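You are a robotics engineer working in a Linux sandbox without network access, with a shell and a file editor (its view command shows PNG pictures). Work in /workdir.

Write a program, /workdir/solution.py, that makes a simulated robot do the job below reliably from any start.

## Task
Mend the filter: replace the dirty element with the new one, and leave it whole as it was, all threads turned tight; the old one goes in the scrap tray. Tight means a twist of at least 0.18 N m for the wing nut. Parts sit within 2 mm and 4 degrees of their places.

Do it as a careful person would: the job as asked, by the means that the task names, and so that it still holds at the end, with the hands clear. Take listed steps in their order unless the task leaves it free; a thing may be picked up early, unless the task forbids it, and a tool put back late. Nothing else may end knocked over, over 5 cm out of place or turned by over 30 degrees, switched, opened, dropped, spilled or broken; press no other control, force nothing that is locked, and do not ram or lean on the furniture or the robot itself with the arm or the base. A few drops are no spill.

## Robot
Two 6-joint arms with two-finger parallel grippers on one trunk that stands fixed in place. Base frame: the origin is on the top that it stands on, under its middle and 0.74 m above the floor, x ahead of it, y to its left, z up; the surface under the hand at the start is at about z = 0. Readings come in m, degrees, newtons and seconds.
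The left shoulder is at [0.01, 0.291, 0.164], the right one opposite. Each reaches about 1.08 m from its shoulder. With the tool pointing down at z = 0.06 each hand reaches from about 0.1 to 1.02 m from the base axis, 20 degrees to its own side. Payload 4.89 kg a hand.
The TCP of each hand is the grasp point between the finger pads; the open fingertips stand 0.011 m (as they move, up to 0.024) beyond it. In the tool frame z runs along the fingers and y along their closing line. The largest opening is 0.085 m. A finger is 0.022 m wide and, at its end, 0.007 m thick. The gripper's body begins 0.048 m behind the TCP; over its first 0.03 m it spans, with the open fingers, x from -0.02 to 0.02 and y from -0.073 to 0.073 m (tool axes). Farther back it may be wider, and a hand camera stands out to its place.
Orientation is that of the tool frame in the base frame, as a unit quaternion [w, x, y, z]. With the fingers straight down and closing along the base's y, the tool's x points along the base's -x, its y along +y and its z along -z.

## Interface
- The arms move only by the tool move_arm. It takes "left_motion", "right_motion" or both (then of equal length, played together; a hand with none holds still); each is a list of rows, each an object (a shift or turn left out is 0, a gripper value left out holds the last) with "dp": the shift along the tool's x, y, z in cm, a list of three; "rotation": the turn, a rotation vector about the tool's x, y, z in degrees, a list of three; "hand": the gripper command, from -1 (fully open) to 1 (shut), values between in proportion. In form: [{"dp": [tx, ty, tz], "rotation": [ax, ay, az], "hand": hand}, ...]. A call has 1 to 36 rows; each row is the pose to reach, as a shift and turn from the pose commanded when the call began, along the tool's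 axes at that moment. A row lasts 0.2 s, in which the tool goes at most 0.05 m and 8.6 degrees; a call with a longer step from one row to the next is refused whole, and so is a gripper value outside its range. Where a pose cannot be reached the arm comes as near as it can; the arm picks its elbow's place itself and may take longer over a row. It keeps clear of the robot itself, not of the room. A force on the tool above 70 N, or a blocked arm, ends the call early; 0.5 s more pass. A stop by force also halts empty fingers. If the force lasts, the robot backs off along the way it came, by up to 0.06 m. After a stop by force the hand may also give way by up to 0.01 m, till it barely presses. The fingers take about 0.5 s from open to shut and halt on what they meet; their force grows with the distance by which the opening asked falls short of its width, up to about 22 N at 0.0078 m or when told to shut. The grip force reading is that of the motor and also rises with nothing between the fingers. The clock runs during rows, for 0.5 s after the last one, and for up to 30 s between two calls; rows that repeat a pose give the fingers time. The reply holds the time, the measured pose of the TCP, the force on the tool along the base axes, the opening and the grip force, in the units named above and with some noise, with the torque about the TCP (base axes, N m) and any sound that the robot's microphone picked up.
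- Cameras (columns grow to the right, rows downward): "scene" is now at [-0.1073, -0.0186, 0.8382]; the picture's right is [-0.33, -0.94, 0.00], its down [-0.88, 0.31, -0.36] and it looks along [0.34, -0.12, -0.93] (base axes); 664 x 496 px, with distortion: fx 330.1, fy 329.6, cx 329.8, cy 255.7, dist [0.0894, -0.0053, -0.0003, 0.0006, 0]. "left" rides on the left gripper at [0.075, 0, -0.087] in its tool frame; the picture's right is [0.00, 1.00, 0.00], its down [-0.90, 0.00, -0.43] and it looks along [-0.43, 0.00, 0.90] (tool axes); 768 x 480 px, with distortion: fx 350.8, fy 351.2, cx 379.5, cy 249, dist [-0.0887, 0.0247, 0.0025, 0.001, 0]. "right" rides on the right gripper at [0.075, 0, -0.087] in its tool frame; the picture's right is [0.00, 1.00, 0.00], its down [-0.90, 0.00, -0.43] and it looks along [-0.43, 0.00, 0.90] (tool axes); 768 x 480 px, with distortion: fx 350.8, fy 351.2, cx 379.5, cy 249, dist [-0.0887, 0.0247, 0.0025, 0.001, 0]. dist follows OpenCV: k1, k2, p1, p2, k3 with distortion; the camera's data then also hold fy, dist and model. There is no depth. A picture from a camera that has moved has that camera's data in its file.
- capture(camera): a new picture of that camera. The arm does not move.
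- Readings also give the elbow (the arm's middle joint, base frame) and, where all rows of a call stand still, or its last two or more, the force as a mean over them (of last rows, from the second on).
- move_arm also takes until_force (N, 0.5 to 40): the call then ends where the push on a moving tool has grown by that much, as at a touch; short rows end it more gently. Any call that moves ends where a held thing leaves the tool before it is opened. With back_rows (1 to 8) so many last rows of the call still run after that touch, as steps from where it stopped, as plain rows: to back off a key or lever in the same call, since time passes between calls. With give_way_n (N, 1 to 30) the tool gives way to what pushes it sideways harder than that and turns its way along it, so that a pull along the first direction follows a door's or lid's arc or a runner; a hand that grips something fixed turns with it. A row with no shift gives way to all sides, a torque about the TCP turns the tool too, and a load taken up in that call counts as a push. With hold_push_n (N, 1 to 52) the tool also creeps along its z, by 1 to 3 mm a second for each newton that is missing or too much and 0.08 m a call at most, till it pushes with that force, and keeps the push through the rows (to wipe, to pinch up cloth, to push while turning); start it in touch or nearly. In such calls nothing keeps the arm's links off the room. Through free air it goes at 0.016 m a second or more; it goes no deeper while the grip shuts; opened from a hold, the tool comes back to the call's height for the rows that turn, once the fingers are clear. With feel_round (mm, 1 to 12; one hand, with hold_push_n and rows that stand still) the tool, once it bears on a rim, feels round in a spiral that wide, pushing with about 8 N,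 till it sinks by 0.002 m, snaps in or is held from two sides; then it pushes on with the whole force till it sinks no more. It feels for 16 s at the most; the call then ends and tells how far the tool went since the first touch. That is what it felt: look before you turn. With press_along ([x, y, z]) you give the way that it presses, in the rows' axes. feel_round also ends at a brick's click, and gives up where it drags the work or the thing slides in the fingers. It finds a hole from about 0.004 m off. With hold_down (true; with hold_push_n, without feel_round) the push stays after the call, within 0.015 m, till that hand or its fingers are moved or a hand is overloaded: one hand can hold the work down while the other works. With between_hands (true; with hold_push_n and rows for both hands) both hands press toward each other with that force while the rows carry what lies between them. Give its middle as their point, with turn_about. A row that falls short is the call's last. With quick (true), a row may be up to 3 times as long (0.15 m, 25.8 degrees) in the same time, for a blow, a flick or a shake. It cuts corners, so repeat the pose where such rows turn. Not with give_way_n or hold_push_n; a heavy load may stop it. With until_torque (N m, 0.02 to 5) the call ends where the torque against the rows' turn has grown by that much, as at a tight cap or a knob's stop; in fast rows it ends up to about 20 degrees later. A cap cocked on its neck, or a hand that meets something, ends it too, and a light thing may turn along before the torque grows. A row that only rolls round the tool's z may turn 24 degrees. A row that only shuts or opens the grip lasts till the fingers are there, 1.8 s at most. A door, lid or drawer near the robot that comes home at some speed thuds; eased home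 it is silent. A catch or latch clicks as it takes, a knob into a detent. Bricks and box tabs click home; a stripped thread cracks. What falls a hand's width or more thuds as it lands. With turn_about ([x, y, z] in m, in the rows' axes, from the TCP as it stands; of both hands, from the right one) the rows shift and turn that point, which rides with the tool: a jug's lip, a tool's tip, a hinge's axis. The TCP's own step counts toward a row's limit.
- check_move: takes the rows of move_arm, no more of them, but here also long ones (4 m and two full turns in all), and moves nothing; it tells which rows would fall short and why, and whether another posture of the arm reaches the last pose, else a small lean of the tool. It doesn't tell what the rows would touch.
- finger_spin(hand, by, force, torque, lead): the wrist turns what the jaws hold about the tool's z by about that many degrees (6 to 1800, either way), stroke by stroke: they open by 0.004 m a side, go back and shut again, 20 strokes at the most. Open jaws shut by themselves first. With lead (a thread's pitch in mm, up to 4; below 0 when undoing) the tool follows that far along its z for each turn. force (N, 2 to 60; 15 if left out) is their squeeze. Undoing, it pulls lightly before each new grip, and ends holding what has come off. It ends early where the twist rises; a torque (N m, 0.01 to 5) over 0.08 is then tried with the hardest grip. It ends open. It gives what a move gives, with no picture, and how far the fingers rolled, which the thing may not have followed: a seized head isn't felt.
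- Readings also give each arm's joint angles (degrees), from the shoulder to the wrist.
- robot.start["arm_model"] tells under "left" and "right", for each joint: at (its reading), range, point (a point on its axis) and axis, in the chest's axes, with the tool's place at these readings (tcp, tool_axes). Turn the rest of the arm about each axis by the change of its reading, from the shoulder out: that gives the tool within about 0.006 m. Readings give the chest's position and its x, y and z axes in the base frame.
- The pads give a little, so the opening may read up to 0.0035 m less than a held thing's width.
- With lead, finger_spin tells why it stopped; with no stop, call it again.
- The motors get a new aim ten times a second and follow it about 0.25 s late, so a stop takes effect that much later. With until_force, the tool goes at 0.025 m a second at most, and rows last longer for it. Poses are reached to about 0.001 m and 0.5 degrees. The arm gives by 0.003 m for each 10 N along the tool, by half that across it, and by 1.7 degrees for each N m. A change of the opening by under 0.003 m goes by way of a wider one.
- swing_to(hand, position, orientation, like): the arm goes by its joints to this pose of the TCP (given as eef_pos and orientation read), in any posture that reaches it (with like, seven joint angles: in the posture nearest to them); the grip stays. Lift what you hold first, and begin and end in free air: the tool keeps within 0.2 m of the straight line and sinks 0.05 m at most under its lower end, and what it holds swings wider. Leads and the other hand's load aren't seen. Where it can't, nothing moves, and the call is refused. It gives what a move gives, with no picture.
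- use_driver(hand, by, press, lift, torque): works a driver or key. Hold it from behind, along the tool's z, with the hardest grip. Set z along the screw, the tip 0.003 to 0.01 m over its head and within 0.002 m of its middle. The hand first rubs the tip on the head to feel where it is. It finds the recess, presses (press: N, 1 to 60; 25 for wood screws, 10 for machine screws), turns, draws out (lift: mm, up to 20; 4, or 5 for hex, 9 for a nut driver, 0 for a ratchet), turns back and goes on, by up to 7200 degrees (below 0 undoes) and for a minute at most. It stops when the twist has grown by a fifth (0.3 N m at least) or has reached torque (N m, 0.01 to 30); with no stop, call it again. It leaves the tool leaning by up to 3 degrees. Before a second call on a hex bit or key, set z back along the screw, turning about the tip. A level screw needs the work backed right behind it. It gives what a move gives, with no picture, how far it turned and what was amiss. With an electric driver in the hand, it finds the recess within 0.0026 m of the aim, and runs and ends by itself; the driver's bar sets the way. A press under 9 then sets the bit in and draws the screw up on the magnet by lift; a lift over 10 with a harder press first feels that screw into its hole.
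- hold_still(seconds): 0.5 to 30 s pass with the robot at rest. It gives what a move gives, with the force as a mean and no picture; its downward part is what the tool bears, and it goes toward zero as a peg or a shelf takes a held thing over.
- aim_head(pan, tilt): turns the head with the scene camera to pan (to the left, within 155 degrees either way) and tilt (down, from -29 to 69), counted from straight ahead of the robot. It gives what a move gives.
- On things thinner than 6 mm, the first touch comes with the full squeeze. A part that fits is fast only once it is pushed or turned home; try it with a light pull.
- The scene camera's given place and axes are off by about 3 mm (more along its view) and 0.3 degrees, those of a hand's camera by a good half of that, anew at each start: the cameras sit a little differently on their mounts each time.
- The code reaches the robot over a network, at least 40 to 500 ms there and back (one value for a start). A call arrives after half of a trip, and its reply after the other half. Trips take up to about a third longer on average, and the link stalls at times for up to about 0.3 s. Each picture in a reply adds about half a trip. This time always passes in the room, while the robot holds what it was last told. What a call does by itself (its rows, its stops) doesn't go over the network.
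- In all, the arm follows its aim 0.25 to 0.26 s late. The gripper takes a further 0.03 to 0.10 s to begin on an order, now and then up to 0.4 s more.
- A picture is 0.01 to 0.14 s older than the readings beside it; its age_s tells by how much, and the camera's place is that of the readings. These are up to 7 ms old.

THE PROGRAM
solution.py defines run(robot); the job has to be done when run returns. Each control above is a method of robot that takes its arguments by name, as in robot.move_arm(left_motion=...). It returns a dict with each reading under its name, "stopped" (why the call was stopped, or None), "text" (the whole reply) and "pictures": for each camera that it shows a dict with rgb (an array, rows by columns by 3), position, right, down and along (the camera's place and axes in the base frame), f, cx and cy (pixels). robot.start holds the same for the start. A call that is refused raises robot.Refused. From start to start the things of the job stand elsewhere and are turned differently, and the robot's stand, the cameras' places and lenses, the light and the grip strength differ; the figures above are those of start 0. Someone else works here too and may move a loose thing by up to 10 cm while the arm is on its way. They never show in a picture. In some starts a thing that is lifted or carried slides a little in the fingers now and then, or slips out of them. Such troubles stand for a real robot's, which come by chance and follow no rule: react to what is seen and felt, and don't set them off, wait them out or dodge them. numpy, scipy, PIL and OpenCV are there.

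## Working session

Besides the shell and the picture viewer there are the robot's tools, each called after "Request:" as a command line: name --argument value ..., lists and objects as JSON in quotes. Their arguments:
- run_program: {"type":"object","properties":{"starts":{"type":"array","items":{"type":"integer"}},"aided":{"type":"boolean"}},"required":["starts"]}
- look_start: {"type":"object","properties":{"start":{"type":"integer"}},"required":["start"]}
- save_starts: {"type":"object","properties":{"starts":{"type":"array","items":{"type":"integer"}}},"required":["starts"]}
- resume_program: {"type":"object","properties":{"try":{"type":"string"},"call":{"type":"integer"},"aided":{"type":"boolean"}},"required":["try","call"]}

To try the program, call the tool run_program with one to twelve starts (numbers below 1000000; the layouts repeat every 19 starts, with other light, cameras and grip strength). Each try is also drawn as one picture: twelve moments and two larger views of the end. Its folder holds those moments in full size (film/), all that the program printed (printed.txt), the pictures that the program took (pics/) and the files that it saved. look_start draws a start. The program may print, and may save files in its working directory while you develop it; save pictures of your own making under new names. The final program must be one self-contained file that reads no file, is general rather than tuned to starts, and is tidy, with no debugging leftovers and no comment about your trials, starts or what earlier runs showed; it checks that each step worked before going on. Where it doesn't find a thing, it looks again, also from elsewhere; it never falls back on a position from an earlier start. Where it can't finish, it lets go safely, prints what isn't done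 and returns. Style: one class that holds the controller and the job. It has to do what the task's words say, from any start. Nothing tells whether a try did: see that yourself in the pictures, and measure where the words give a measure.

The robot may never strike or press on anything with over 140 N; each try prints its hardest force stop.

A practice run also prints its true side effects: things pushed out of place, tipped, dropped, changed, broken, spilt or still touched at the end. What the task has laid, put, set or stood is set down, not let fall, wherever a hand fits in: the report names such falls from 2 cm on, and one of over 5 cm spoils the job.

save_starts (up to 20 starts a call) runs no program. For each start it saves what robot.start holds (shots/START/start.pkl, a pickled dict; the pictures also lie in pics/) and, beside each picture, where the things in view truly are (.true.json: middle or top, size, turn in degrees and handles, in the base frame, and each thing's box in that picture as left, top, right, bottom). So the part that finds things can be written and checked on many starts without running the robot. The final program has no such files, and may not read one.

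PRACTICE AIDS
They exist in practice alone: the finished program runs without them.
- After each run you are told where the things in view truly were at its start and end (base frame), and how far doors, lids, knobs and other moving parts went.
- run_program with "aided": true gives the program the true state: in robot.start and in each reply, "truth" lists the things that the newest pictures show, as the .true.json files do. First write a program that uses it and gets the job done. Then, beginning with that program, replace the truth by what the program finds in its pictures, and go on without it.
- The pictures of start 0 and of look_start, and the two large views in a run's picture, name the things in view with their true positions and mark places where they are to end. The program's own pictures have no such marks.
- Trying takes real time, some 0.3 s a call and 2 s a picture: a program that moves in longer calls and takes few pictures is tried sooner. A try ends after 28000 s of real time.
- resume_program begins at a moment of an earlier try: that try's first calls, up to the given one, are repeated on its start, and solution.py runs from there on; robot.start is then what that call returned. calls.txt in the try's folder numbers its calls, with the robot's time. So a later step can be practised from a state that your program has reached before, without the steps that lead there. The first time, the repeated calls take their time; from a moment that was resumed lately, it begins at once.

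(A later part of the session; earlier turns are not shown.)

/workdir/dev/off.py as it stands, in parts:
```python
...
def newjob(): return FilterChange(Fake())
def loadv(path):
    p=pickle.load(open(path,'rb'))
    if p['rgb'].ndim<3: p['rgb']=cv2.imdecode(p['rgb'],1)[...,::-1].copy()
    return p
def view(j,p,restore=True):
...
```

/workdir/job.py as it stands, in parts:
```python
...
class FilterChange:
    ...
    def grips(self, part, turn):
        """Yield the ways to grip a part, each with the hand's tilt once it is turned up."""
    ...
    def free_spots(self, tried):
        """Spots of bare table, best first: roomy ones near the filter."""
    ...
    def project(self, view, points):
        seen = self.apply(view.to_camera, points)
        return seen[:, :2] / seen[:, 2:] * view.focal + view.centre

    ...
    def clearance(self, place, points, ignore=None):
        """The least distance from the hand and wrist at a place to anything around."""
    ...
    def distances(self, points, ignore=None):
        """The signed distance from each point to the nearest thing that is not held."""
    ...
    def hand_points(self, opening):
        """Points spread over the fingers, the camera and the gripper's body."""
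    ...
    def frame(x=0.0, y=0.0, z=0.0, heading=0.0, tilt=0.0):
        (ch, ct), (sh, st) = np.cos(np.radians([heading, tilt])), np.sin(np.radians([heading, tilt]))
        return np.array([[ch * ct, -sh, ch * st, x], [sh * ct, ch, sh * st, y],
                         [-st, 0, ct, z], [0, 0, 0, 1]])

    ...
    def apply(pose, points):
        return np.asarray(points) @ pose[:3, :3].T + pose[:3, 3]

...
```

Request:
run_program --starts '[0,1,2,3,4,7,9,10,12,13,14,15]' --aided true

```text
start 0: the program ran to its end; ended at 324 s after 192 calls; force stops 0; side effects: none; picture: runs/011_start0/film.png
truly, at the start (base frame, m): new element middle [0.136, 0.101, 0.023], turned 9.0 degrees; filter bowl middle [0.185, 0.0, 0.06], turned -90.0 degrees; wing nut middle [0.185, 0.0, 0.101], turned -90.0 degrees; scrap tray top [0.109, -0.164, 0.004], turned -56.0 degrees; leaflet middle [0.42, 0.047, 0.133], turned -107.0 degrees
truly, at the end (base frame, m): new element middle [0.136, 0.101, 0.023], turned 9.0 degrees; filter bowl middle [0.16, 0.2, 0.03], turned -90.0 degrees; wing nut middle [0.24, 0.14, 0.011], turned 134.0 degrees; dirty element middle [0.26, -0.221, 0.023], turned -90.0 degrees; scrap tray top [0.109, -0.164, 0.004], turned -56.0 degrees; scrap tray middle [0.109, -0.164, 0.013], turned -56.0 degrees; leaflet middle [0.42, 0.047, 0.133], turned -107.0 degrees
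inj wing nut; Stopped: the hand has no room to reach in. Not done: scrap the old element, fit the new element, fit the bowl, tighten the wing nut, check the result.
{'LOST:wing nut': 2, 'put_down': 1, 'study:wing nut': 1} pics 13

start 1: the program ran to its end; ended at 307 s after 232 calls; force stops 0; side effects: none; picture: runs/011_start1/film.png
truly, at the start (base frame, m): new element middle [0.31, 0.202, 0.023], turned 136.0 degrees; filter bowl middle [0.185, 0.1, 0.06], turned -90.0 degrees; wing nut middle [0.185, 0.1, 0.101], turned -90.0 degrees; scrap tray top [0.186, -0.133, 0.004], turned -53.0 degrees; leaflet middle [0.491, 0.103, 0.133], turned -87.0 degrees
truly, at the end (base frame, m): new element middle [0.31, 0.202, 0.023], turned 136.0 degrees; filter bowl middle [0.071, 0.035, 0.03], turned -101.0 degrees; wing nut middle [0.182, 0.239, 0.011], turned -46.0 degrees; dirty element middle [0.185, 0.1, 0.059], turned -88.0 degrees; scrap tray top [0.186, -0.133, 0.004], turned -53.0 degrees
inj wing nut; inj wing nut; inj bowl; inj bowl; Stopped: the bowl is not in sight. Not done: take the bowl off, scrap the old element, fit the new element, fit the bowl, tighten the wing nut, check the result.
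{'LOST:wing nut': 2, 'study:wing nut': 2, 'LOST:bowl': 2, 'study:bowl': 2, 'locate:bowl': 1} pics 33

start 2: the program ran to its end; ended at 184 s after 103 calls; force stops 0; side effects: of nut is still touched; picture: runs/011_start2/film.png
truly, at the start (base frame, m): new element middle [0.159, 0.215, 0.023], turned 64.0 degrees; filter bowl middle [0.235, 0.05, 0.06], turned -90.0 degrees; wing nut middle [0.235, 0.05, 0.101], turned -90.0 degrees; scrap tray top [0.202, -0.136, 0.004], turned -83.0 degrees; leaflet middle [0.516, -0.054, 0.133], turned -97.0 degrees
truly, at the end (base frame, m): new element middle [0.159, 0.215, 0.023], turned 64.0 degrees; filter bowl middle [0.235, 0.05, 0.06], turned -90.0 degrees; wing nut middle [0.234, 0.05, 0.141], turned -50.0 degrees; scrap tray top [0.202, -0.136, 0.004], turned -83.0 degrees; scrap tray middle [0.202, -0.136, 0.013], turned -83.0 degrees; leaflet middle [0.516, -0.054, 0.133], turned -97.0 degrees
Stopped: the hand has no room to reach in. Not done: take the wing nut off, take the bowl off, scrap the old element, fit the new element, fit the bowl, tighten the wing nut, check the result.
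The hand could not withdraw: the hand has no room to reach in.
{} pics 6

start 3: the program ran to its end; ended at 287 s after 174 calls; force stops 0; side effects: none; picture: runs/011_start3/film.png
truly, at the start (base frame, m): new element middle [0.217, 0.259, 0.023], turned 114.0 degrees; filter bowl middle [0.235, 0.1, 0.06], turned -90.0 degrees; wing nut middle [0.235, 0.1, 0.101], turned -90.0 degrees; scrap tray top [0.224, -0.038, 0.004], turned -74.0 degrees; leaflet middle [0.525, 0.072, 0.133], turned -86.0 degrees; scrap tray middle [0.224, -0.038, 0.013], turned -74.0 degrees
truly, at the end (base frame, m): new element middle [0.217, 0.259, 0.023], turned 114.0 degrees; filter bowl middle [0.235, 0.1, 0.06], turned -90.0 degrees; wing nut middle [0.239, 0.215, 0.007], turned -22.0 degrees; scrap tray top [0.224, -0.038, 0.004], turned -74.0 degrees; leaflet middle [0.525, 0.072, 0.133], turned -86.0 degrees
inj wing nut; inj wing nut; inj wing nut; Stopped: the hand has no room to reach in. Not done: take the wing nut off, take the bowl off, scrap the old element, fit the new element, fit the bowl, tighten the wing nut, check the result.
{'LOST:wing nut': 4, 'study:wing nut': 1} pics 13

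start 4: the program ran to its end; ended at 362 s after 261 calls; force stops 0; side effects: none; picture: runs/011_start4/film.png
truly, at the start (base frame, m): new element middle [0.091, 0.14, 0.023], turned 59.0 degrees; filter bowl middle [0.185, 0.1, 0.06], turned -90.0 degrees; wing nut middle [0.185, 0.1, 0.101], turned -90.0 degrees; scrap tray top [0.326, -0.099, 0.004], turned -80.0 degrees; leaflet middle [0.413, 0.223, 0.133], turned -103.0 degrees; scrap tray middle [0.326, -0.099, 0.013], turned -80.0 degrees
truly, at the end (base frame, m): new element middle [0.091, 0.14, 0.023], turned 59.0 degrees; filter bowl middle [0.179, -0.039, 0.03], turned -138.0 degrees; wing nut middle [0.181, 0.24, 0.011], turned -45.0 degrees; dirty element middle [0.32, -0.097, 0.027], turned -30.0 degrees; scrap tray top [0.326, -0.099, 0.004], turned -80.0 degrees
inj bowl; Stopped: the new element is not in sight. Not done: fit the new element, fit the bowl, tighten the wing nut, check the result.
{'LOST:bowl': 1, 'study:bowl': 2, 'study:old element': 1, 'is_scrapped': 1, 'locate:new element': 1} pics 35

start 7: the program ran to its end; ended at 178 s after 104 calls; force stops 0; side effects: of nut is still touched; picture: runs/011_start7/film.png
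truly, at the start (base frame, m): new element middle [0.163, 0.23, 0.023], turned -46.0 degrees; filter bowl middle [0.235, 0.05, 0.06], turned -90.0 degrees; wing nut middle [0.235, 0.05, 0.101], turned -90.0 degrees; scrap tray top [0.206, -0.136, 0.004], turned -121.0 degrees; leaflet middle [0.5, 0.004, 0.133], turned -75.0 degrees; scrap tray middle [0.206, -0.136, 0.013], turned -121.0 degrees
truly, at the end (base frame, m): new element middle [0.163, 0.23, 0.023], turned -46.0 degrees; filter bowl middle [0.235, 0.05, 0.06], turned -90.0 degrees; wing nut middle [0.235, 0.05, 0.142], turned 130.0 degrees; scrap tray top [0.206, -0.136, 0.004], turned -121.0 degrees; scrap tray middle [0.206, -0.136, 0.013], turned -121.0 degrees; leaflet middle [0.5, 0.004, 0.133], turned -75.0 degrees
Stopped: the hand has no room to reach in. Not done: take the wing nut off, take the bowl off, scrap the old element, fit the new element, fit the bowl, tighten the wing nut, check the result.
The hand could not withdraw: the hand has no room to reach in.
{} pics 6

start 9: the program ran to its end; ended at 203 s after 135 calls; force stops 0; side effects: of bowl is still touched; picture: runs/011_start9/film.png
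truly, at the start (base frame, m): new element middle [0.339, 0.033, 0.023], turned 4.0 degrees; filter bowl middle [0.235, 0.0, 0.06], turned -90.0 degrees; wing nut middle [0.235, 0.0, 0.101], turned -90.0 degrees; scrap tray top [0.276, -0.129, 0.004], turned -78.0 degrees; leaflet middle [0.546, 0.029, 0.133], turned -76.0 degrees
truly, at the end (base frame, m): new element middle [0.339, 0.033, 0.023], turned 4.0 degrees; filter bowl middle [0.128, 0.097, 0.147], turned -162.0 degrees; wing nut middle [0.24, 0.141, 0.011], turned -45.0 degrees; dirty element middle [0.235, 0.0, 0.059], turned -90.0 degrees; scrap tray top [0.276, -0.129, 0.004], turned -78.0 degrees; scrap tray middle [0.276, -0.129, 0.013], turned -78.0 degrees; leaflet middle [0.546, 0.029, 0.133], turned -76.0 degrees
inj bowl; Stopped: the hand has no room to reach in. Not done: take the bowl off, scrap the old element, fit the new element, fit the bowl, tighten the wing nut, check the result.
The hand could not withdraw: the hand has no room to reach in.
{'LOST:bowl': 1, 'study:bowl': 1} pics 10

start 10: the program ran to its end; ended at 354 s after 228 calls; force stops 0; side effects: of bowl is still touched; picture: runs/011_start10/film.png
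truly, at the start (base frame, m): new element middle [0.113, 0.194, 0.023], turned -175.0 degrees; filter bowl middle [0.235, 0.1, 0.06], turned -90.0 degrees; wing nut middle [0.235, 0.1, 0.101], turned -90.0 degrees; scrap tray top [0.203, -0.04, 0.004], turned -100.0 degrees; leaflet middle [0.411, 0.227, 0.133], turned -83.0 degrees; scrap tray middle [0.203, -0.04, 0.013], turned -100.0 degrees
truly, at the end (base frame, m): new element middle [0.113, 0.194, 0.023], turned -175.0 degrees; filter bowl middle [0.342, -0.083, 0.146], turned -81.0 degrees; wing nut middle [0.239, 0.24, 0.011], turned 135.0 degrees; dirty element middle [0.235, 0.1, 0.059], turned -90.0 degrees; scrap tray top [0.203, -0.04, 0.004], turned -100.0 degrees; scrap tray middle [0.203, -0.04, 0.013], turned -100.0 degrees; leaflet middle [0.411, 0.227, 0.133], turned -83.0 degrees
inj wing nut; inj bowl; Stopped: the hand has no room to reach in. Not done: take the bowl off, scrap the old element, fit the new element, fit the bowl, tighten the wing nut, check the result.
The hand could not withdraw: the hand has no room to reach in.
{'LOST:wing nut': 1, 'LOST:bowl': 2, 'study:bowl': 3} pics 17

start 12: the program ran to its end; ended at 247 s after 167 calls; force stops 0; side effects: none; picture: runs/011_start12/film.png
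truly, at the start (base frame, m): new element middle [0.098, 0.125, 0.023], turned 69.0 degrees; filter bowl middle [0.135, 0.0, 0.06], turned -90.0 degrees; wing nut middle [0.135, 0.0, 0.101], turned -90.0 degrees; scrap tray top [0.099, -0.152, 0.004], turned -113.0 degrees; leaflet middle [0.423, -0.112, 0.133], turned -75.0 degrees
truly, at the end (base frame, m): new element middle [0.098, 0.125, 0.023], turned 69.0 degrees; filter bowl middle [0.24, -0.16, 0.03], turned -90.0 degrees; wing nut middle [0.2, 0.141, 0.011], turned -46.0 degrees; dirty element middle [0.14, 0.24, 0.023], turned -90.0 degrees; scrap tray top [0.099, -0.152, 0.004], turned -113.0 degrees
inj wing nut; Stopped: the hand has no room to reach in. Not done: scrap the old element, fit the new element, fit the bowl, tighten the wing nut, check the result.
{'LOST:wing nut': 1, 'study:wing nut': 1} pics 12

start 13: the program ran to its end; ended at 208 s after 152 calls; force stops 0; side effects: none; picture: runs/011_start13/film.png
truly, at the start (base frame, m): new element middle [0.217, 0.258, 0.023], turned 115.0 degrees; filter bowl middle [0.185, 0.1, 0.06], turned -90.0 degrees; wing nut middle [0.185, 0.1, 0.101], turned -90.0 degrees; scrap tray top [0.159, -0.117, 0.004], turned -120.0 degrees; leaflet middle [0.483, 0.116, 0.133], turned -110.0 degrees; scrap tray middle [0.159, -0.117, 0.013], turned -120.0 degrees
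truly, at the end (base frame, m): new element middle [0.217, 0.258, 0.023], turned 115.0 degrees; filter bowl middle [0.185, 0.1, 0.06], turned -90.0 degrees; wing nut middle [0.287, 0.139, 0.007], turned -47.0 degrees; scrap tray top [0.159, -0.117, 0.004], turned -120.0 degrees; leaflet middle [0.483, 0.116, 0.133], turned -110.0 degrees
inj wing nut; inj wing nut; Stopped: the hand has no room to reach in. Not done: take the wing nut off, take the bowl off, scrap the old element, fit the new element, fit the bowl, tighten the wing nut, check the result.
{'LOST:wing nut': 2, 'study:wing nut': 2} pics 16

start 14: the program ran to its end; ended at 384 s after 270 calls; force stops 0; side effects: none; picture: runs/011_start14/film.png
truly, at the start (base frame, m): new element middle [0.277, 0.167, 0.023], turned -150.0 degrees; filter bowl middle [0.185, 0.0, 0.06], turned -90.0 degrees; wing nut middle [0.185, 0.0, 0.101], turned -90.0 degrees; scrap tray top [0.217, -0.158, 0.004], turned -77.0 degrees; leaflet middle [0.474, -0.085, 0.133], turned -80.0 degrees; scrap tray middle [0.217, -0.158, 0.013], turned -77.0 degrees
truly, at the end (base frame, m): new element middle [0.185, 0.0, 0.059], turned -144.0 degrees; filter bowl middle [0.189, 0.39, 0.029], turned 124.0 degrees; wing nut middle [0.16, 0.14, 0.011], turned -45.0 degrees; dirty element middle [0.214, -0.162, 0.027], turned -119.0 degrees; scrap tray top [0.217, -0.158, 0.004], turned -77.0 degrees
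inj bowl; inj old element; inj bowl; Stopped: the hand has no room to reach in. Not done: fit the bowl, tighten the wing nut, check the result.
{'LOST:bowl': 2, 'study:bowl': 2, 'LOST:old element': 1, 'study:old element': 1, 'lower_over_stud:bowl': 1} pics 31

start 15: the program ran to its end; ended at 252 s after 171 calls; force stops 1, the hardest at 70 N; side effects: none; picture: runs/011_start15/film.png
truly, at the start (base frame, m): new element middle [0.343, 0.133, 0.023], turned -96.0 degrees; filter bowl middle [0.235, 0.1, 0.06], turned -90.0 degrees; wing nut middle [0.235, 0.1, 0.101], turned -90.0 degrees; scrap tray top [0.28, -0.033, 0.004], turned -68.0 degrees; leaflet middle [0.565, 0.046, 0.133], turned -85.0 degrees; scrap tray middle [0.28, -0.033, 0.013], turned -68.0 degrees
truly, at the end (base frame, m): new element middle [0.343, 0.133, 0.023], turned -96.0 degrees; filter bowl middle [0.121, 0.199, 0.03], turned -90.0 degrees; wing nut middle [0.24, 0.238, 0.011], turned 135.0 degrees; dirty element middle [0.235, 0.1, 0.059], turned -90.0 degrees; scrap tray top [0.28, -0.033, 0.004], turned -68.0 degrees
inj old element; Stopped: the arm was stopped in row 20 (right hand): the force on the tool passed its limit at 70 N (the readings are from after the stop); the commanded pose is now the measured one. Not done: scrap the old element, fit the new element, fit the bowl, tighten the wing nut, check the result.
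{'LOST:wing nut': 1, 'LOST:old element': 1} pics 10
```

```bash
cd /workdir && for s in 0 2 3 7 9 10 12 13 14; do echo "== $s"; n=$(grep -n "^ *! " runs/011_start$s/log.txt | grep -v examine | head -1 | cut -d: -f1); sed -n "$((n-3)),$((n))p" runs/011_start$s/log.txt | cut -c1-220; done
```

```text
== 0
    fit scrap tray q0.86 [0.1073 -0.1486 0.0125 34 0]
   < examine (0.9471,[0.1057 -0.1616 0.0125 -56 0])
  < locate True [0.1057 -0.1616 0.0125 -56 0]
  ! scrap LookupError('the hand has no room to reach in')
== 2
 < fetch True
 > set_aside wing nut
  . #103 move t184.2 [0.2342 0.0494 0.1672 130 0] w0.0039 f30 F[0.2, 0.1, 0.7] Tz0.00   
  ! set_aside LookupError('the hand has no room to reach in')
== 3
    < study (0.7456,[0.2399 0.2135 0.0090 66 90])
   < examine (0.7456,[0.2399 0.2135 0.0090 66 90]) cpu1.7
  < locate True cpu1.7 [0.2399 0.2135 0.0090 66 90]
  ! fetch LookupError('the hand has no room to reach in')
== 7
 < fetch True
 > set_aside wing nut
  . #104 move t177.5 [0.2346 0.0500 0.1678 130 0] w0.0039 f27 F[-0.6, 0.5, 0.8] Tz-0.02   
  ! set_aside LookupError('the hand has no room to reach in')
== 9
 < fetch True cpu2.7
 > set_aside bowl
  . #135 move t202.6 [0.1276 0.0976 0.1678 -90 0] w0.0577 f27 F[-0.1, 0.4, -0.6] Tz-0.02   
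  ! set_aside LookupError('the hand has no room to reach in')
== 10
 < fetch True cpu1.8
 > set_aside bowl
  . #228 move t353.9 [0.3407 -0.0838 0.1670 30 0] w0.0581 f37 F[0.3, -1.2, -1.5] Tz0.01   
  ! set_aside LookupError('the hand has no room to reach in')
== 12
    fit scrap tray q0.94 [0.1041 -0.1515 0.0125 67 0]
   < examine (0.9359,[0.1041 -0.1515 0.0125 67 0])
  < locate True [0.1041 -0.1515 0.0125 67 0]
  ! scrap LookupError('the hand has no room to reach in')
== 13
    < study (0.8222,[0.2853 0.1385 0.0090 -139 90])
   < examine (0.8222,[0.2853 0.1385 0.0090 -139 90]) cpu1.7
  < locate True cpu1.7 [0.2853 0.1385 0.0090 -139 90]
  ! fetch LookupError('the hand has no room to reach in')
== 14
    < study (0.985,[0.1903 0.3909 0.0290 -147 90])
   < examine (0.985,[0.1903 0.3909 0.0290 -147 90]) cpu1.8
  < locate True cpu1.8 [0.1903 0.3909 0.0290 -147 90]
  ! fetch LookupError('the hand has no room to reach in')
```

```bash
cd /workdir && cat > dev/t5.py <<'EOF'
from off import *
def last(s,run='011'):
    j=newjob(); f=sorted(glob.glob('runs/%s_start%d/v*.pkl'%(run,s)))[-1]; p=loadv(f); v=view(j,p); return j,p,v
def why(j,place,opening,ignore=None):
    pts=j.hand_points(opening); pose=j.frame(*place); P=j.apply(pose,pts); out={}
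    things=j.things
    for t in things:
        if t is ignore or t.place is None: continue
        j.things=[t]; d=j.distances(P); out[t.name]=(round(d.min(),3),pts[d.argmin()].round(3).tolist(),round(j.clearance(place,pts,ignore),3))
    j.things=things
    return sorted(out.items(),key=lambda kv:kv[1][2])[:2]
if __name__=='__main__':
    j,p,v=last(0); j.held=j.old
    for h in range(-90,196,30): print(h,why(j,[0.1057,-0.1616,0.04,h,0],0.065,j.old))
    j,p,v=last(3); j.nut.place=np.array([0.2399,0.2135,0.0090,66,90])
    for g,t in j.grips(j.nut,75): print(g,t,why(j,g,0.072,j.nut))
    j,p,v=last(14); j.bowl.place=np.array([0.1903,0.3909,0.0290,-147,90])
    for g,t in j.grips(j.bowl,75): print(g,t,why(j,g,0.085,j.bowl))
    j,p,v=last(2); j.held=j.nut; j.table=None; print(j.free_spots([])[:5], {t.name:t.place for t in j.things})
EOF
python3 dev/t5.py; grep -h "check" runs/011_start{2,7,9,10,3,13,14,0,12}/log.txt | cut -c1-200 | head -20
```

```text
-90 [('mast', (np.float64(0.038), [-0.098, -0.025, 0.078], np.float64(-0.017))), ('scrap tray', (np.float64(0.01), [0.011, -0.043, -0.009], np.float64(0.01)))]
-60 [('mast', (np.float64(0.038), [-0.098, 0.025, 0.078], np.float64(-0.017))), ('scrap tray', (np.float64(0.009), [0.011, -0.043, -0.009], np.float64(0.009)))]
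-30 [('mast', (np.float64(0.064), [-0.098, 0.025, 0.078], np.float64(-0.017))), ('scrap tray', (np.float64(0.009), [-0.011, -0.043, -0.009], np.float64(0.009)))]
0 [('mast', (np.float64(0.062), [-0.02, 0.073, 0.065], np.float64(-0.017))), ('scrap tray', (np.float64(0.014), [-0.011, 0.043, -0.009], np.float64(0.014)))]
30 [('mast', (np.float64(0.062), [0.02, 0.073, 0.065], np.float64(-0.017))), ('scrap tray', (np.float64(0.012), [-0.011, 0.043, -0.009], np.float64(0.012)))]
60 [('mast', (np.float64(0.072), [-0.098, -0.025, 0.078], np.float64(-0.017))), ('scrap tray', (np.float64(0.013), [0.011, 0.043, -0.009], np.float64(0.013)))]
90 [('mast', (np.float64(0.072), [-0.098, 0.025, 0.078], np.float64(-0.017))), ('scrap tray', (np.float64(0.01), [-0.011, 0.043, -0.009], np.float64(0.01)))]
120 [('mast', (np.float64(0.087), [-0.098, 0.025, 0.078], np.float64(-0.017))), ('scrap tray', (np.float64(0.009), [-0.011, 0.043, -0.009], np.float64(0.009)))]
150 [('mast', (np.float64(0.077), [0.02, -0.073, 0.065], np.float64(-0.017))), ('scrap tray', (np.float64(0.009), [0.011, 0.043, -0.009], np.float64(0.009)))]
180 [('mast', (np.float64(0.062), [0.02, -0.073, 0.065], np.float64(-0.017))), ('scrap tray', (np.float64(0.014), [0.011, -0.043, -0.009], np.float64(0.014)))]
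[   0.2448    0.2245    0.0275 -114.      -15.    ] 60 [('new element', (np.float64(-0.009), [-0.011, -0.04, 0.005], np.float64(-0.009))), ('filter base', (np.float64(0.035), [0.011, 0.043, -0.015], np.float64(0.035)))]
[   0.2452    0.2254    0.0278 -114.      -30.    ] 45 [('new element', (np.float64(-0.012), [-0.011, -0.043, 0.012], np.float64(-0.012))), ('filter base', (np.float64(0.035), [0.011, 0.043, -0.015], np.float64(0.035)))]
[ 0.2455  0.2261  0.0263 66.     45.    ] -30 [('new element', (np.float64(-0.015), [0.011, 0.036, 0.012], np.float64(-0.015))), ('filter base', (np.float64(0.036), [-0.011, -0.043, -0.015], np.float64(0.036)))]
[ 0.2458  0.2267  0.0232 66.     60.    ] -15 [('new element', (np.float64(-0.018), [0.011, 0.036, 0.025], np.float64(-0.018))), ('filter base', (np.float64(0.037), [-0.011, -0.043, -0.015], np.float64(0.037)))]
[  0.176    0.3816   0.0329  33.     -15.    ] 60 [('mast', (np.float64(-0.047), [-0.02, 0.073, 0.078], np.float64(-0.047))), ('wing nut', (np.float64(0.157), [-0.02, -0.073, 0.065], np.float64(0.157)))]
[  0.1752   0.3811   0.0325  33.     -30.    ] 45 [('mast', (np.float64(-0.061), [-0.02, 0.073, 0.078], np.float64(-0.061))), ('wing nut', (np.float64(0.144), [-0.02, -0.073, 0.065], np.float64(0.122)))]
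[  0.1745   0.3806   0.0318 213.      45.    ] -30 [('mast', (np.float64(-0.067), [0.02, -0.073, 0.078], np.float64(-0.067))), ('wing nut', (np.float64(0.131), [0.02, 0.073, 0.078], np.float64(0.063)))]
[  0.174    0.3803   0.031  213.      60.    ] -15 [('mast', (np.float64(-0.068), [0.02, -0.073, 0.072], np.float64(-0.068))), ('wing nut', (np.float64(0.12), [0.02, 0.073, 0.078], np.float64(0.004)))]
[[ 0.1    0.12   0.015]
 [ 0.34  -0.06   0.015]
 [ 0.34   0.16   0.015]
 [ 0.36   0.14   0.015]
 [ 0.32   0.18   0.015]] {'wing nut': array([0.2342, 0.049 , 0.1012, 0.    , 0.    ]), 'bowl': array([0.2342, 0.049 , 0.06  , 0.    , 0.    ]), 'old element': array([0.2342, 0.049 , 0.0585, 0.    , 0.    ]), 'new element': array([0.1626, 0.2123, 0.0225, 0.    , 0.    ]), 'scrap tray': array([ 0.2037, -0.1379,  0.0125, 96.373 ,  0.    ]), 'leaflet': array([ 0.5008, -0.0546,  0.1324, -7.0756,  0.    ]), 'filter base': array([0.2342, 0.049 , 0.003 , 0.    , 0.    ]), 'mast': array([0., 0., 0., 0., 0.])}
     . check right hand would fall short: row 8, 9, 10, 11, 12 (row 8: joint 6 at its end (1 is at the shoulder); short by 0.001 m and 81.0 degrees; another posture of the a
     . check right hand would fall short: row 8, 9, 10, 11, 12 (row 8: joint 6 at its end (1 is at the shoulder); short by 0.001 m and 167.0 degrees; another posture of the 
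     . check right hand would fall short: row 8, 9, 10, 11, 12 (row 8: joint 6 at its end (1 is at the shoulder); short by 0.002 m and 77.0 degrees; another posture of the a
  . check right hand would fall short: row 8, 9, 10, 11, 12 (row 8: joint 6 at its end (1 is at the shoulder); short by 0.002 m and 104.0 degrees; another posture of the 
     . check right hand would fall short: row 8, 9, 10, 11, 12 (row 8: joint 6 at its end (1 is at the shoulder); short by 0.001 m and 105.0 degrees; another posture of the 
     . check right hand would fall short: row 8, 9, 10, 11, 12 (row 8: joint 6 at its end (1 is at the shoulder); short by 0.002 m and 83.0 degrees; another posture of the a
  . check right hand would fall short: row 8, 9, 10, 11, 12 (row 8: joint 6 at its end (1 is at the shoulder); short by 0.001 m and 108.0 degrees; another posture of the 
     . check right hand would fall short: row 8, 9, 10, 11, 12 (row 8: joint 6 at its end (1 is at the shoulder); short by 0.001 m and 77.0 degrees; another posture of the a
```

```bash
cd /workdir && grep -v "fit \|check" runs/011_start15/log.txt | tail -22 | cut -c1-200; echo; grep -n "is_scrapped" -A14 runs/011_start4/log.txt | head -40| cut -c1-200
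```

```text
 < scrap False
 > fetch old element
  > locate old element
   > examine old element [0.2315 0.1007 0.0225 0 0]
    . #160 move t235.5 [0.2315 0.1007 0.1680 135 -0] w0.0853 f0 F[-0.6, 0.1, 0.0] Tz0.03   
    . #162 move t236.6 [0.2331 0.1005 0.1453 135 -0] w0.0853 f0 F[-0.1, 1.3, 0.0] Tz0.01   
    PIC 9 right new[0.343, 0.133, 0.023] y-96 t0; filter[0.121, 0.199, 0.03] y-90 t0; wing[0.24, 0.238, 0.011] y135 t0; dirty[0.235, 0.1, 0.059] y-90 t0; scrap[0.28, -0.033, 0.013] y-68 t0;
   < examine (0,[0.2315 0.1007 0.0225 0 0])
   . #165 move t241.0 [0.2610 0.0492 0.1448 0 -0] w0.0853 f0 F[0.3, -0.5, -0.1] Tz-0.01   
   . #166 move t242.8 [0.2588 0.0519 0.3308 0 -0] w0.0853 f0 F[0.4, 0.5, 0.4] Tz0.00   
   PIC 10 right new[0.343, 0.133, 0.023] y-96 t0; filter[0.121, 0.199, 0.03] y-90 t0; wing[0.24, 0.238, 0.011] y135 t0; dirty[0.235, 0.1, 0.059] y-90 t0; scrap[0.28, -0.033, 0.013] y-68 t0;
   > examine old element [0.7503 -0.5883 0.0225 0 0]
    . #169 move t244.9 [0.2573 0.0512 0.1459 -0 -0] w0.0853 f0 F[0.3, 0.0, 0.1] Tz-0.03   
    . #170 move t249.4 [0.6970 -0.5119 0.1432 0 0] w0.0853 f0 F[-1.2, -0.7, -0.2] Tz-0.04  stopped in row 20 (right hand): the force on the tool passed its limit at 70 N (the readings are from after t
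    ! examine RuntimeError('the arm was stopped in row 20 (right hand): the force on the tool passed its limit at 70 N (the readings are from after the stop); the commanded pose is now the measured on
   ! locate RuntimeError('the arm was stopped in row 20 (right hand): the force on the tool passed its limit at 70 N (the readings are from after the stop); the commanded pose is now the measured one'
  ! fetch RuntimeError('the arm was stopped in row 20 (right hand): the force on the tool passed its limit at 70 N (the readings are from after the stop); the commanded pose is now the measured one')
 ! bring RuntimeError('the arm was stopped in row 20 (right hand): the force on the tool passed its limit at 70 N (the readings are from after the stop); the commanded pose is now the measured one')
> withdraw 
 . #171 move t251.6 [0.6974 -0.5100 0.4013 0 -0] w0.0853 f0 F[-5.2, 1.3, -0.3] Tz-0.02   
< withdraw None
COUNTS {'LOST:wing nut': 1, 'LOST:old element': 1}

285:  > is_scrapped 
286-   > locate scrap tray
287-    > examine scrap tray [0.3323 -0.1042 0.0125 100 0]
288-     . #194 move t293.2 [0.3299 -0.1057 0.1447 165 -0] w0.0850 f0 F[-0.1, -0.1, -0.4] Tz0.03   
289-     . #196 move t294.5 [0.3332 -0.1040 0.1448 165 -0] w0.0850 f0 F[-0.3, 0.4, -0.1] Tz-0.02   
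290-     PIC 18 right new[0.091, 0.14, 0.023] y59 t0; filter[0.179, -0.039, 0.03] y-138 t0; wing[0.181, 0.24, 0.011] y-45 t0; dirty[0.33, -0.104, 0.027] y-45 t0; scrap[0.326, -0.099, 0.013] y-80 t0;
291-     fit scrap tray q0.86 [0.3314 -0.1027 0.0125 -80 0]
292-     fit scrap tray q0.67 [0.3219 -0.0942 0.0125 12 0]
293-     fit scrap tray q0.86 [0.3318 -0.1023 0.0125 101 0]
294-    < examine (0.8629,[0.3318 -0.1023 0.0125 101 0])
295-   < locate True [0.3318 -0.1023 0.0125 101 0]
296-   > locate old element
297-    > examine old element [0.3317 -0.1046 0.0225 255 0]
298-     PIC 19 right new[0.091, 0.14, 0.023] y59 t0; filter[0.179, -0.039, 0.03] y-138 t0; wing[0.181, 0.24, 0.011] y-45 t0; dirty[0.33, -0.104, 0.027] y-45 t0; scrap[0.326, -0.099, 0.013] y-80 t0;
299-     fit old element q0.65 [0.3230 -0.1037 0.0225 0 0]
--
308:  < is_scrapped False cpu1.8
309- < scrap False cpu2.3
310- > fetch old element
311-  > locate old element
312-   > examine old element [0.3287 -0.1030 0.0546 -52 75]
313-    . #205 move t304.6 [0.3279 -0.1024 0.1454 -15 -0] w0.0850 f0 F[-0.4, -1.1, 0.6] Tz0.00   
314-    PIC 21 right new[0.091, 0.14, 0.023] y59 t0; filter[0.179, -0.039, 0.03] y-138 t0; wing[0.181, 0.24, 0.011] y-45 t0; dirty[0.33, -0.104, 0.027] y-45 t0; scrap[0.326, -0.099, 0.013] y-80 t0;
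315-    fit old element q1.00 [0.3323 -0.1055 0.0225 0 0]
316-   < examine (0.9996,[0.3323 -0.1055 0.0225 0 0])
317-  < locate True [0.3323 -0.1055 0.0225 0 0]
318-  > pick old element [0.3323 -0.1055 0.0400 -30 0] 0.075 0.045
319-   . #208 move t306.3 [0.3284 -0.1026 0.1454 -15 0] w0.0752 f0 F[-1.3, 0.6, 0.5] Tz-0.02   
320-   . #209 move t307.6 [0.3323 -0.1057 0.1448 -30 -0] w0.0752 f0 F[0.1, -1.0, 0.7] Tz0.01   
321-   . #210 move t308.8 [0.3316 -0.1054 0.0779 -30 0] w0.0752 f0 F[-0.4, -0.4, 0.9] Tz-0.02   
322-   > stays old element 0.005
--
357:  > is_scrapped 
358-   > locate scrap tray
359-    > examine scrap tray [0.3220 -0.0962 0.0125 101 0]
360-     . #227 move t328.6 [0.3240 -0.0958 0.1452 -15 -0] w0.0852 f0 F[0.1, 0.0, -0.2] Tz-0.01   
361-     . #229 move t329.8 [0.3219 -0.0968 0.1451 -15 0] w0.0852 f0 F[0.1, -0.3, 0.4] Tz0.01   
362-     PIC 26 right new[0.091, 0.14, 0.023] y59 t0; filter[0.179, -0.039, 0.03] y-138 t0; wing[0.181, 0.24, 0.011] y-45 t0; dirty[0.32, -0.097, 0.027] y-30 t0; scrap[0.326, -0.099, 0.013] y-80 t0;
363-     fit scrap tray q0.90 [0.3233 -0.0974 0.0125 -80 0]
364-     fit scrap tray q0.73 [0.3299 -0.0869 0.0125 10 0]
```

```bash
cd /workdir && grep -n "INJECT\|LOST\|< study\|< examine\|! \|< pick\|PIC" runs/011_start1/log.txt | sed 's/new\[[^;]*;//; s/scrap\[[^;]*;//' | cut -c1-170 | head -70
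```

```text
9: PIC 1 scene  filter[0.185, 0.1, 0.06] y-90 t0; wing[0.185, 0.1, 0.101] y-90 t0;
24:   PIC 2 right  filter[0.185, 0.1, 0.06] y-90 t0; wing[0.185, 0.1, 0.101] y-90 t0; 
26:  < examine (0.9849,[0.1849 0.1016 0.0600 0 0])
30:  PIC 3 right  filter[0.185, 0.1, 0.06] y-90 t0; wing[0.185, 0.1, 0.101] y-90 t0; 
34:  PIC 4 right  filter[0.185, 0.1, 0.06] y-90 t0; wing[0.185, 0.1, 0.101] y-90 t0; 
36:  PIC 5 right  filter[0.185, 0.1, 0.06] y-90 t0; wing[0.185, 0.1, 0.101] y-90 t0; 
44:   PIC 6 right  filter[0.185, 0.1, 0.06] y-90 t0; wing[0.185, 0.1, 0.101] y-90 t0; 
124:  INJECT slip wing nut row 1
126:  LOST wing nut
134:   PIC 7 right  filter[0.185, 0.1, 0.06] y-90 t0; wing[0.179, 0.239, 0.011] y-45 t0; 
141:    PIC 8 right  filter[0.185, 0.1, 0.06] y-90 t0; wing[0.179, 0.239, 0.011] y-45 t0; 
151:     PIC 9 right  filter[0.185, 0.1, 0.06] y-90 t0; wing[0.179, 0.239, 0.011] y-45 t0; 
152:    < study (0.9354,[0.1782 0.2404 0.0112 45 0])
153:   < examine (0.9354,[0.1782 0.2404 0.0112 45 0])
160:    PIC 10 right  filter[0.185, 0.1, 0.06] y-90 t0; wing[0.179, 0.239, 0.011] y-45 t0; 
166:    PIC 11 right  filter[0.185, 0.1, 0.06] y-90 t0; wing[0.179, 0.239, 0.011] y-45 t0; 
171:  < pick True
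174:  INJECT slip wing nut row 2
176:  LOST wing nut
183:   PIC 12 right  filter[0.185, 0.1, 0.06] y-90 t0; wing[0.18, 0.24, 0.011] y-45 t0; 
190:    PIC 13 right  filter[0.185, 0.1, 0.06] y-90 t0; wing[0.18, 0.24, 0.011] y-45 t0; 
198:     PIC 14 right  filter[0.185, 0.1, 0.06] y-90 t0; wing[0.18, 0.24, 0.011] y-45 t0; 
199:    < study (0.9355,[0.1792 0.2410 0.0112 46 0])
200:   < examine (0.9355,[0.1792 0.2410 0.0112 46 0])
207:    PIC 15 right  filter[0.185, 0.1, 0.06] y-90 t0; wing[0.18, 0.24, 0.011] y-45 t0; 
212:    PIC 16 right  filter[0.185, 0.1, 0.06] y-90 t0; wing[0.18, 0.24, 0.011] y-45 t0; 
217:  < pick True
239:  < pick True
243:  INJECT slip bowl row 0
245:  LOST bowl
252:    PIC 17 right  filter[0.188, 0.103, 0.075] y-88 t13; wing[0.182, 0.239, 0.011] y-46 t0; dirty[0.186, 0.1, 0.059] y-89 t1; 
255:    PIC 18 right  filter[0.188, 0.103, 0.075] y-88 t13; wing[0.182, 0.239, 0.011] y-46 t0; dirty[0.186, 0.1, 0.059] y-89 t1; 
258:    PIC 19 right  filter[0.188, 0.103, 0.075] y-88 t13; wing[0.182, 0.239, 0.011] y-46 t0; dirty[0.186, 0.1, 0.059] y-89 t1; 
263:     PIC 20 right  filter[0.188, 0.103, 0.075] y-88 t13; wing[0.182, 0.239, 0.011] y-46 t0; dirty[0.186, 0.1, 0.059] y-89 t1; 
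264:    < study (0.9874,[0.1877 0.1038 0.0764 55 14]) cpu2.5
265:   < examine (0.9874,[0.1877 0.1038 0.0764 55 14]) cpu3.1
272:  < pick True
290:    PIC 21 right  filter[0.299, 0.0, 0.03] y-83 t0; wing[0.182, 0.239, 0.011] y-46 t0; dirty[0.185, 0.1, 0.059] y-88 t0; 
294:     PIC 22 right  filter[0.299, 0.0, 0.03] y-83 t0; wing[0.182, 0.239, 0.011] y-46 t0; dirty[0.185, 0.1, 0.059] y-88 t0; 
295:    < study (0.9909,[0.2985 0.0013 0.0300 0 0])
296:   < examine (0.9909,[0.2985 0.0013 0.0300 0 0]) cpu1.7
301:    PIC 23 right  filter[0.299, 0.0, 0.03] y-83 t0; wing[0.182, 0.239, 0.011] y-46 t0; dirty[0.185, 0.1, 0.059] y-88 t0; 
306:    PIC 24 right  filter[0.299, 0.0, 0.03] y-83 t0; wing[0.182, 0.239, 0.011] y-46 t0; dirty[0.185, 0.1, 0.059] y-88 t0; 
311:  < pick True
315:  INJECT slip bowl row 0
317:  LOST bowl
325:    PIC 25 right  filter[0.071, 0.035, 0.03] y-101 t0; wing[0.182, 0.239, 0.011] y-46 t0; dirty[0.185, 0.1, 0.059] y-88 t0; 
327:    ! examine LookupError('the hand has no room to reach in')
330:   PIC 26 right  filter[0.071, 0.035, 0.03] y-101 t0; wing[0.182, 0.239, 0.011] y-46 t0; dirty[0.185, 0.1, 0.059] y-88 t0; 
332:   PIC 27 right  filter[0.071, 0.035, 0.03] y-101 t0; wing[0.182, 0.239, 0.011] y-46 t0; dirty[0.185, 0.1, 0.059] y-88 t0; 
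334:   PIC 28 right  filter[0.071, 0.035, 0.03] y-101 t0; wing[0.182, 0.239, 0.011] y-46 t0; dirty[0.185, 0.1, 0.059] y-88 t0;
336:   PIC 29 right  filter[0.071, 0.035, 0.03] y-101 t0; wing[0.182, 0.239, 0.011] y-46 t0; dirty[0.185, 0.1, 0.059] y-88 t0;
339:   PIC 30 right  filter[0.071, 0.035, 0.03] y-101 t0; wing[0.182, 0.239, 0.011] y-46 t0; 
343:   PIC 31 scene  filter[0.071, 0.035, 0.03] y-101 t0; wing[0.182, 0.239, 0.011] y-46 t0; dirty[0.185, 0.1, 0.059] y-88 t0;
346:    ! examine LookupError('the hand has no room to reach in')
348:   PIC 32 scene  filter[0.071, 0.035, 0.03] y-101 t0; wing[0.182, 0.239, 0.011] y-46 t0; dirty[0.185, 0.1, 0.059] y-88 t0;
351:    ! examine LookupError('the hand has no room to reach in')
353:   PIC 33 scene  filter[0.071, 0.035, 0.03] y-101 t0; wing[0.182, 0.239, 0.011] y-46 t0; dirty[0.185, 0.1, 0.059] y-88 t0;
356:    ! examine LookupError('the hand has no room to reach in')
358:  ! fetch RuntimeError('the bowl is not in sight')
359: ! bring RuntimeError('the bowl is not in sight')
363:COUNTS {'LOST:wing nut': 2, 'study:wing nut': 2, 'LOST:bowl': 2, 'study:bowl': 2, 'locate:bowl': 1}
```

```bash
cd /workdir && grep -v "fit " runs/011_start9/log.txt | sed 's/new\[[^;]*;//; s/scrap\[[^;]*;//' | sed -n '/INJECT/,$p' | cut -c1-260 | head -40;  grep -v "fit " runs/011_start10/log.txt | tail -32 | sed 's/new\[[^;]*;//; s/scrap\[[^;]*;//' | cut -c1-200
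```

```text
  INJECT slip bowl row 9
  . #118 move t182.6 [0.1211 0.1009 0.1684 60 -0] w0.0000 f20 F[-0.5, 0.6, 0.1] Tz0.00   thud
  LOST bowl
 < set_aside False
 > fetch bowl
  > locate bowl
   > examine bowl [0.1211 0.1009 0.0300 0 0]
    . #119 move t184.0 [0.1211 0.1009 0.1683 60 -0] w0.0852 f0 F[0.0, -0.1, 0.2] Tz0.03   
    . #121 move t185.1 [0.1210 0.1013 0.1449 60 0] w0.0852 f0 F[0.3, 0.7, -0.5] Tz0.00   
    PIC 7 right  filter[0.127, 0.097, 0.03] y-162 t0; wing[0.24, 0.141, 0.011] y-45 t0; dirty[0.235, 0.0, 0.059] y-90 t0; 
    > study bowl <obj> [0.1275 0.0982 0.0300 0 0]
     . #124 move t191.0 [0.1266 0.0983 0.1451 -90 0] w0.0852 f0 F[0.3, -0.3, 0.1] Tz0.00   
     PIC 8 right  filter[0.127, 0.097, 0.03] y-162 t0; wing[0.24, 0.141, 0.011] y-45 t0; dirty[0.235, 0.0, 0.059] y-90 t0; 
    < study (0.9739,[0.1271 0.0973 0.0300 0 0]) cpu2.3
   < examine (0.9739,[0.1271 0.0973 0.0300 0 0]) cpu2.4
  < locate True cpu2.4 [0.1271 0.0973 0.0300 0 0]
  > pick bowl [0.1271 0.0973 0.0500 -90 0] 0.085 0.058
   . #127 move t193.7 [0.1278 0.0973 0.0919 -90 0] w0.0852 f0 F[0.6, 0.2, 0.4] Tz0.01   
   > stays bowl 0.005
    PIC 9 right  filter[0.127, 0.097, 0.03] y-162 t0; wing[0.24, 0.141, 0.011] y-45 t0; dirty[0.235, 0.0, 0.059] y-90 t0; 
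   < stays True
   . #129 move t194.9 [0.1266 0.0973 0.0919 -90 0] w0.0852 f0 F[0.7, 0.1, -0.6] Tz0.04   
   . #130 move t197.9 [0.1278 0.0974 0.0497 -90 -0] w0.0852 f0 F[0.2, 0.4, 1.0] Tz0.01 {'until_force': 5}  
   > stays bowl 0.005
    PIC 10 right  filter[0.127, 0.097, 0.03] y-162 t0; wing[0.24, 0.141, 0.011] y-45 t0; 
   < stays True
   . #132 move t199.1 [0.1267 0.0965 0.0497 -90 0] w0.0852 f0 F[-0.3, 0.3, -0.4] Tz0.01   
   . #133 move t200.1 [0.1267 0.0974 0.0508 -90 0] w0.0852 f0 F[0.3, -0.1, 0.2] Tz-0.01   
   . #134 move t201.3 [0.1268 0.0974 0.0509 -90 0] w0.0577 f27 F[-0.8, 0.0, -0.1] Tz-0.03   
  < pick True
 < fetch True cpu2.7
 > set_aside bowl
  . #135 move t202.6 [0.1276 0.0976 0.1678 -90 0] w0.0577 f27 F[-0.1, 0.4, -0.6] Tz-0.02   
  ! set_aside LookupError('the hand has no room to reach in')
 ! bring LookupError('the hand has no room to reach in')
> withdraw 
 > set_aside bowl
  ! set_aside LookupError('the hand has no room to reach in')
< withdraw None
COUNTS {'LOST:bowl': 1, 'study:bowl': 1}
     . check right hand would fall short: row 8, 9, 10, 11, 12 (row 8: joint 6 at its end (1 is at the shoulder); short by 0.001 m and 167.0 degrees; another posture of the 
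     . #215 move t336.4 [0.3408 -0.0826 0.1451 108 0] w0.0854 f0 F[-0.2, -1.1, 1.3] Tz0.03   
     . #216 move t339.3 [0.3392 -0.0838 0.1449 30 -0] w0.0854 f0 F[0.2, 0.2, -0.2] Tz-0.02   
     PIC 15 right  filter[0.341, -0.081, 0.03] y-82 t0; wing[0.239, 0.24, 0.011] y135 t0; dirty[0.235, 0.1, 0.059] y-90 t0; 
    < study (0.9594,[0.3405 -0.0830 0.0300 0 0])
   < examine (0.9594,[0.3405 -0.0830 0.0300 0 0])
  < locate True [0.3405 -0.0830 0.0300 0 0]
  > pick bowl [0.3405 -0.0830 0.0500 30 0] 0.085 0.058
   . #219 move t342.3 [0.3413 -0.0835 0.0916 30 0] w0.0854 f0 F[0.2, 0.2, 1.1] Tz0.05   
   > stays bowl 0.005
    PIC 16 right  filter[0.341, -0.081, 0.03] y-82 t0; wing[0.239, 0.24, 0.011] y135 t0; dirty[0.235, 0.1, 0.059] y-90 t0; 
   < stays True
   . #221 move t343.7 [0.3401 -0.0821 0.0928 30 -0] w0.0854 f0 F[0.5, -0.5, 0.2] Tz0.02   
   . #222 move t345.0 [0.3401 -0.0830 0.0920 30 -0] w0.0854 f0 F[-0.2, 1.4, -0.1] Tz-0.04   
   . #223 move t348.1 [0.3397 -0.0841 0.0499 30 -0] w0.0854 f0 F[-0.1, -0.4, -0.3] Tz0.01 {'until_force': 5}  
   > stays bowl 0.005
    PIC 17 right  filter[0.341, -0.081, 0.03] y-82 t0; wing[0.239, 0.24, 0.011] y135 t0; 
   < stays True
   . #225 move t349.6 [0.3409 -0.0822 0.0496 30 0] w0.0854 f0 F[0.3, -0.2, -0.3] Tz0.02   
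   . #226 move t350.6 [0.3410 -0.0833 0.0503 30 0] w0.0854 f0 F[0.1, 0.7, 0.4] Tz-0.02   
   . #227 move t352.4 [0.3410 -0.0832 0.0506 30 0] w0.0581 f36 F[-0.1, -1.3, 4.1] Tz-0.02   
  < pick True
 < fetch True cpu1.8
 > set_aside bowl
  . #228 move t353.9 [0.3407 -0.0838 0.1670 30 0] w0.0581 f37 F[0.3, -1.2, -1.5] Tz0.01   
  ! set_aside LookupError('the hand has no room to reach in')
 ! bring LookupError('the hand has no room to reach in')
> withdraw 
 > set_aside bowl
  ! set_aside LookupError('the hand has no room to reach in')
< withdraw None
COUNTS {'LOST:wing nut': 1, 'LOST:bowl': 2, 'study:bowl': 3}
```

```bash
cd /workdir && cat > dev/t6.py <<'EOF'
from off import *
ims=[]
for s in (0,1,2,3,4,7,9,10,12,13,14,15):
    j=newjob(); p=loadv('runs/011_start%d/v001.pkl'%s); v=view(j,p)
    im=v.bgr.copy()
    for x in np.arange(-0.1,0.81,0.1):
        for y in np.arange(-0.7,0.71,0.1):
            u=j.project(v,np.array([[x,y,0]]))[0].astype(int); cv2.circle(im,tuple(map(int,u)),3 if abs(x-0.5)<.01 or abs(y)<.01 else 1,(0,255,0),-1)
    ims.append(im[60:420])
cv2.imwrite('tmp/a.png',np.vstack([np.hstack(ims[i:i+3]) for i in range(0,12,3)]))
EOF
python3 dev/t6.py
```

```text
(no output)
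```

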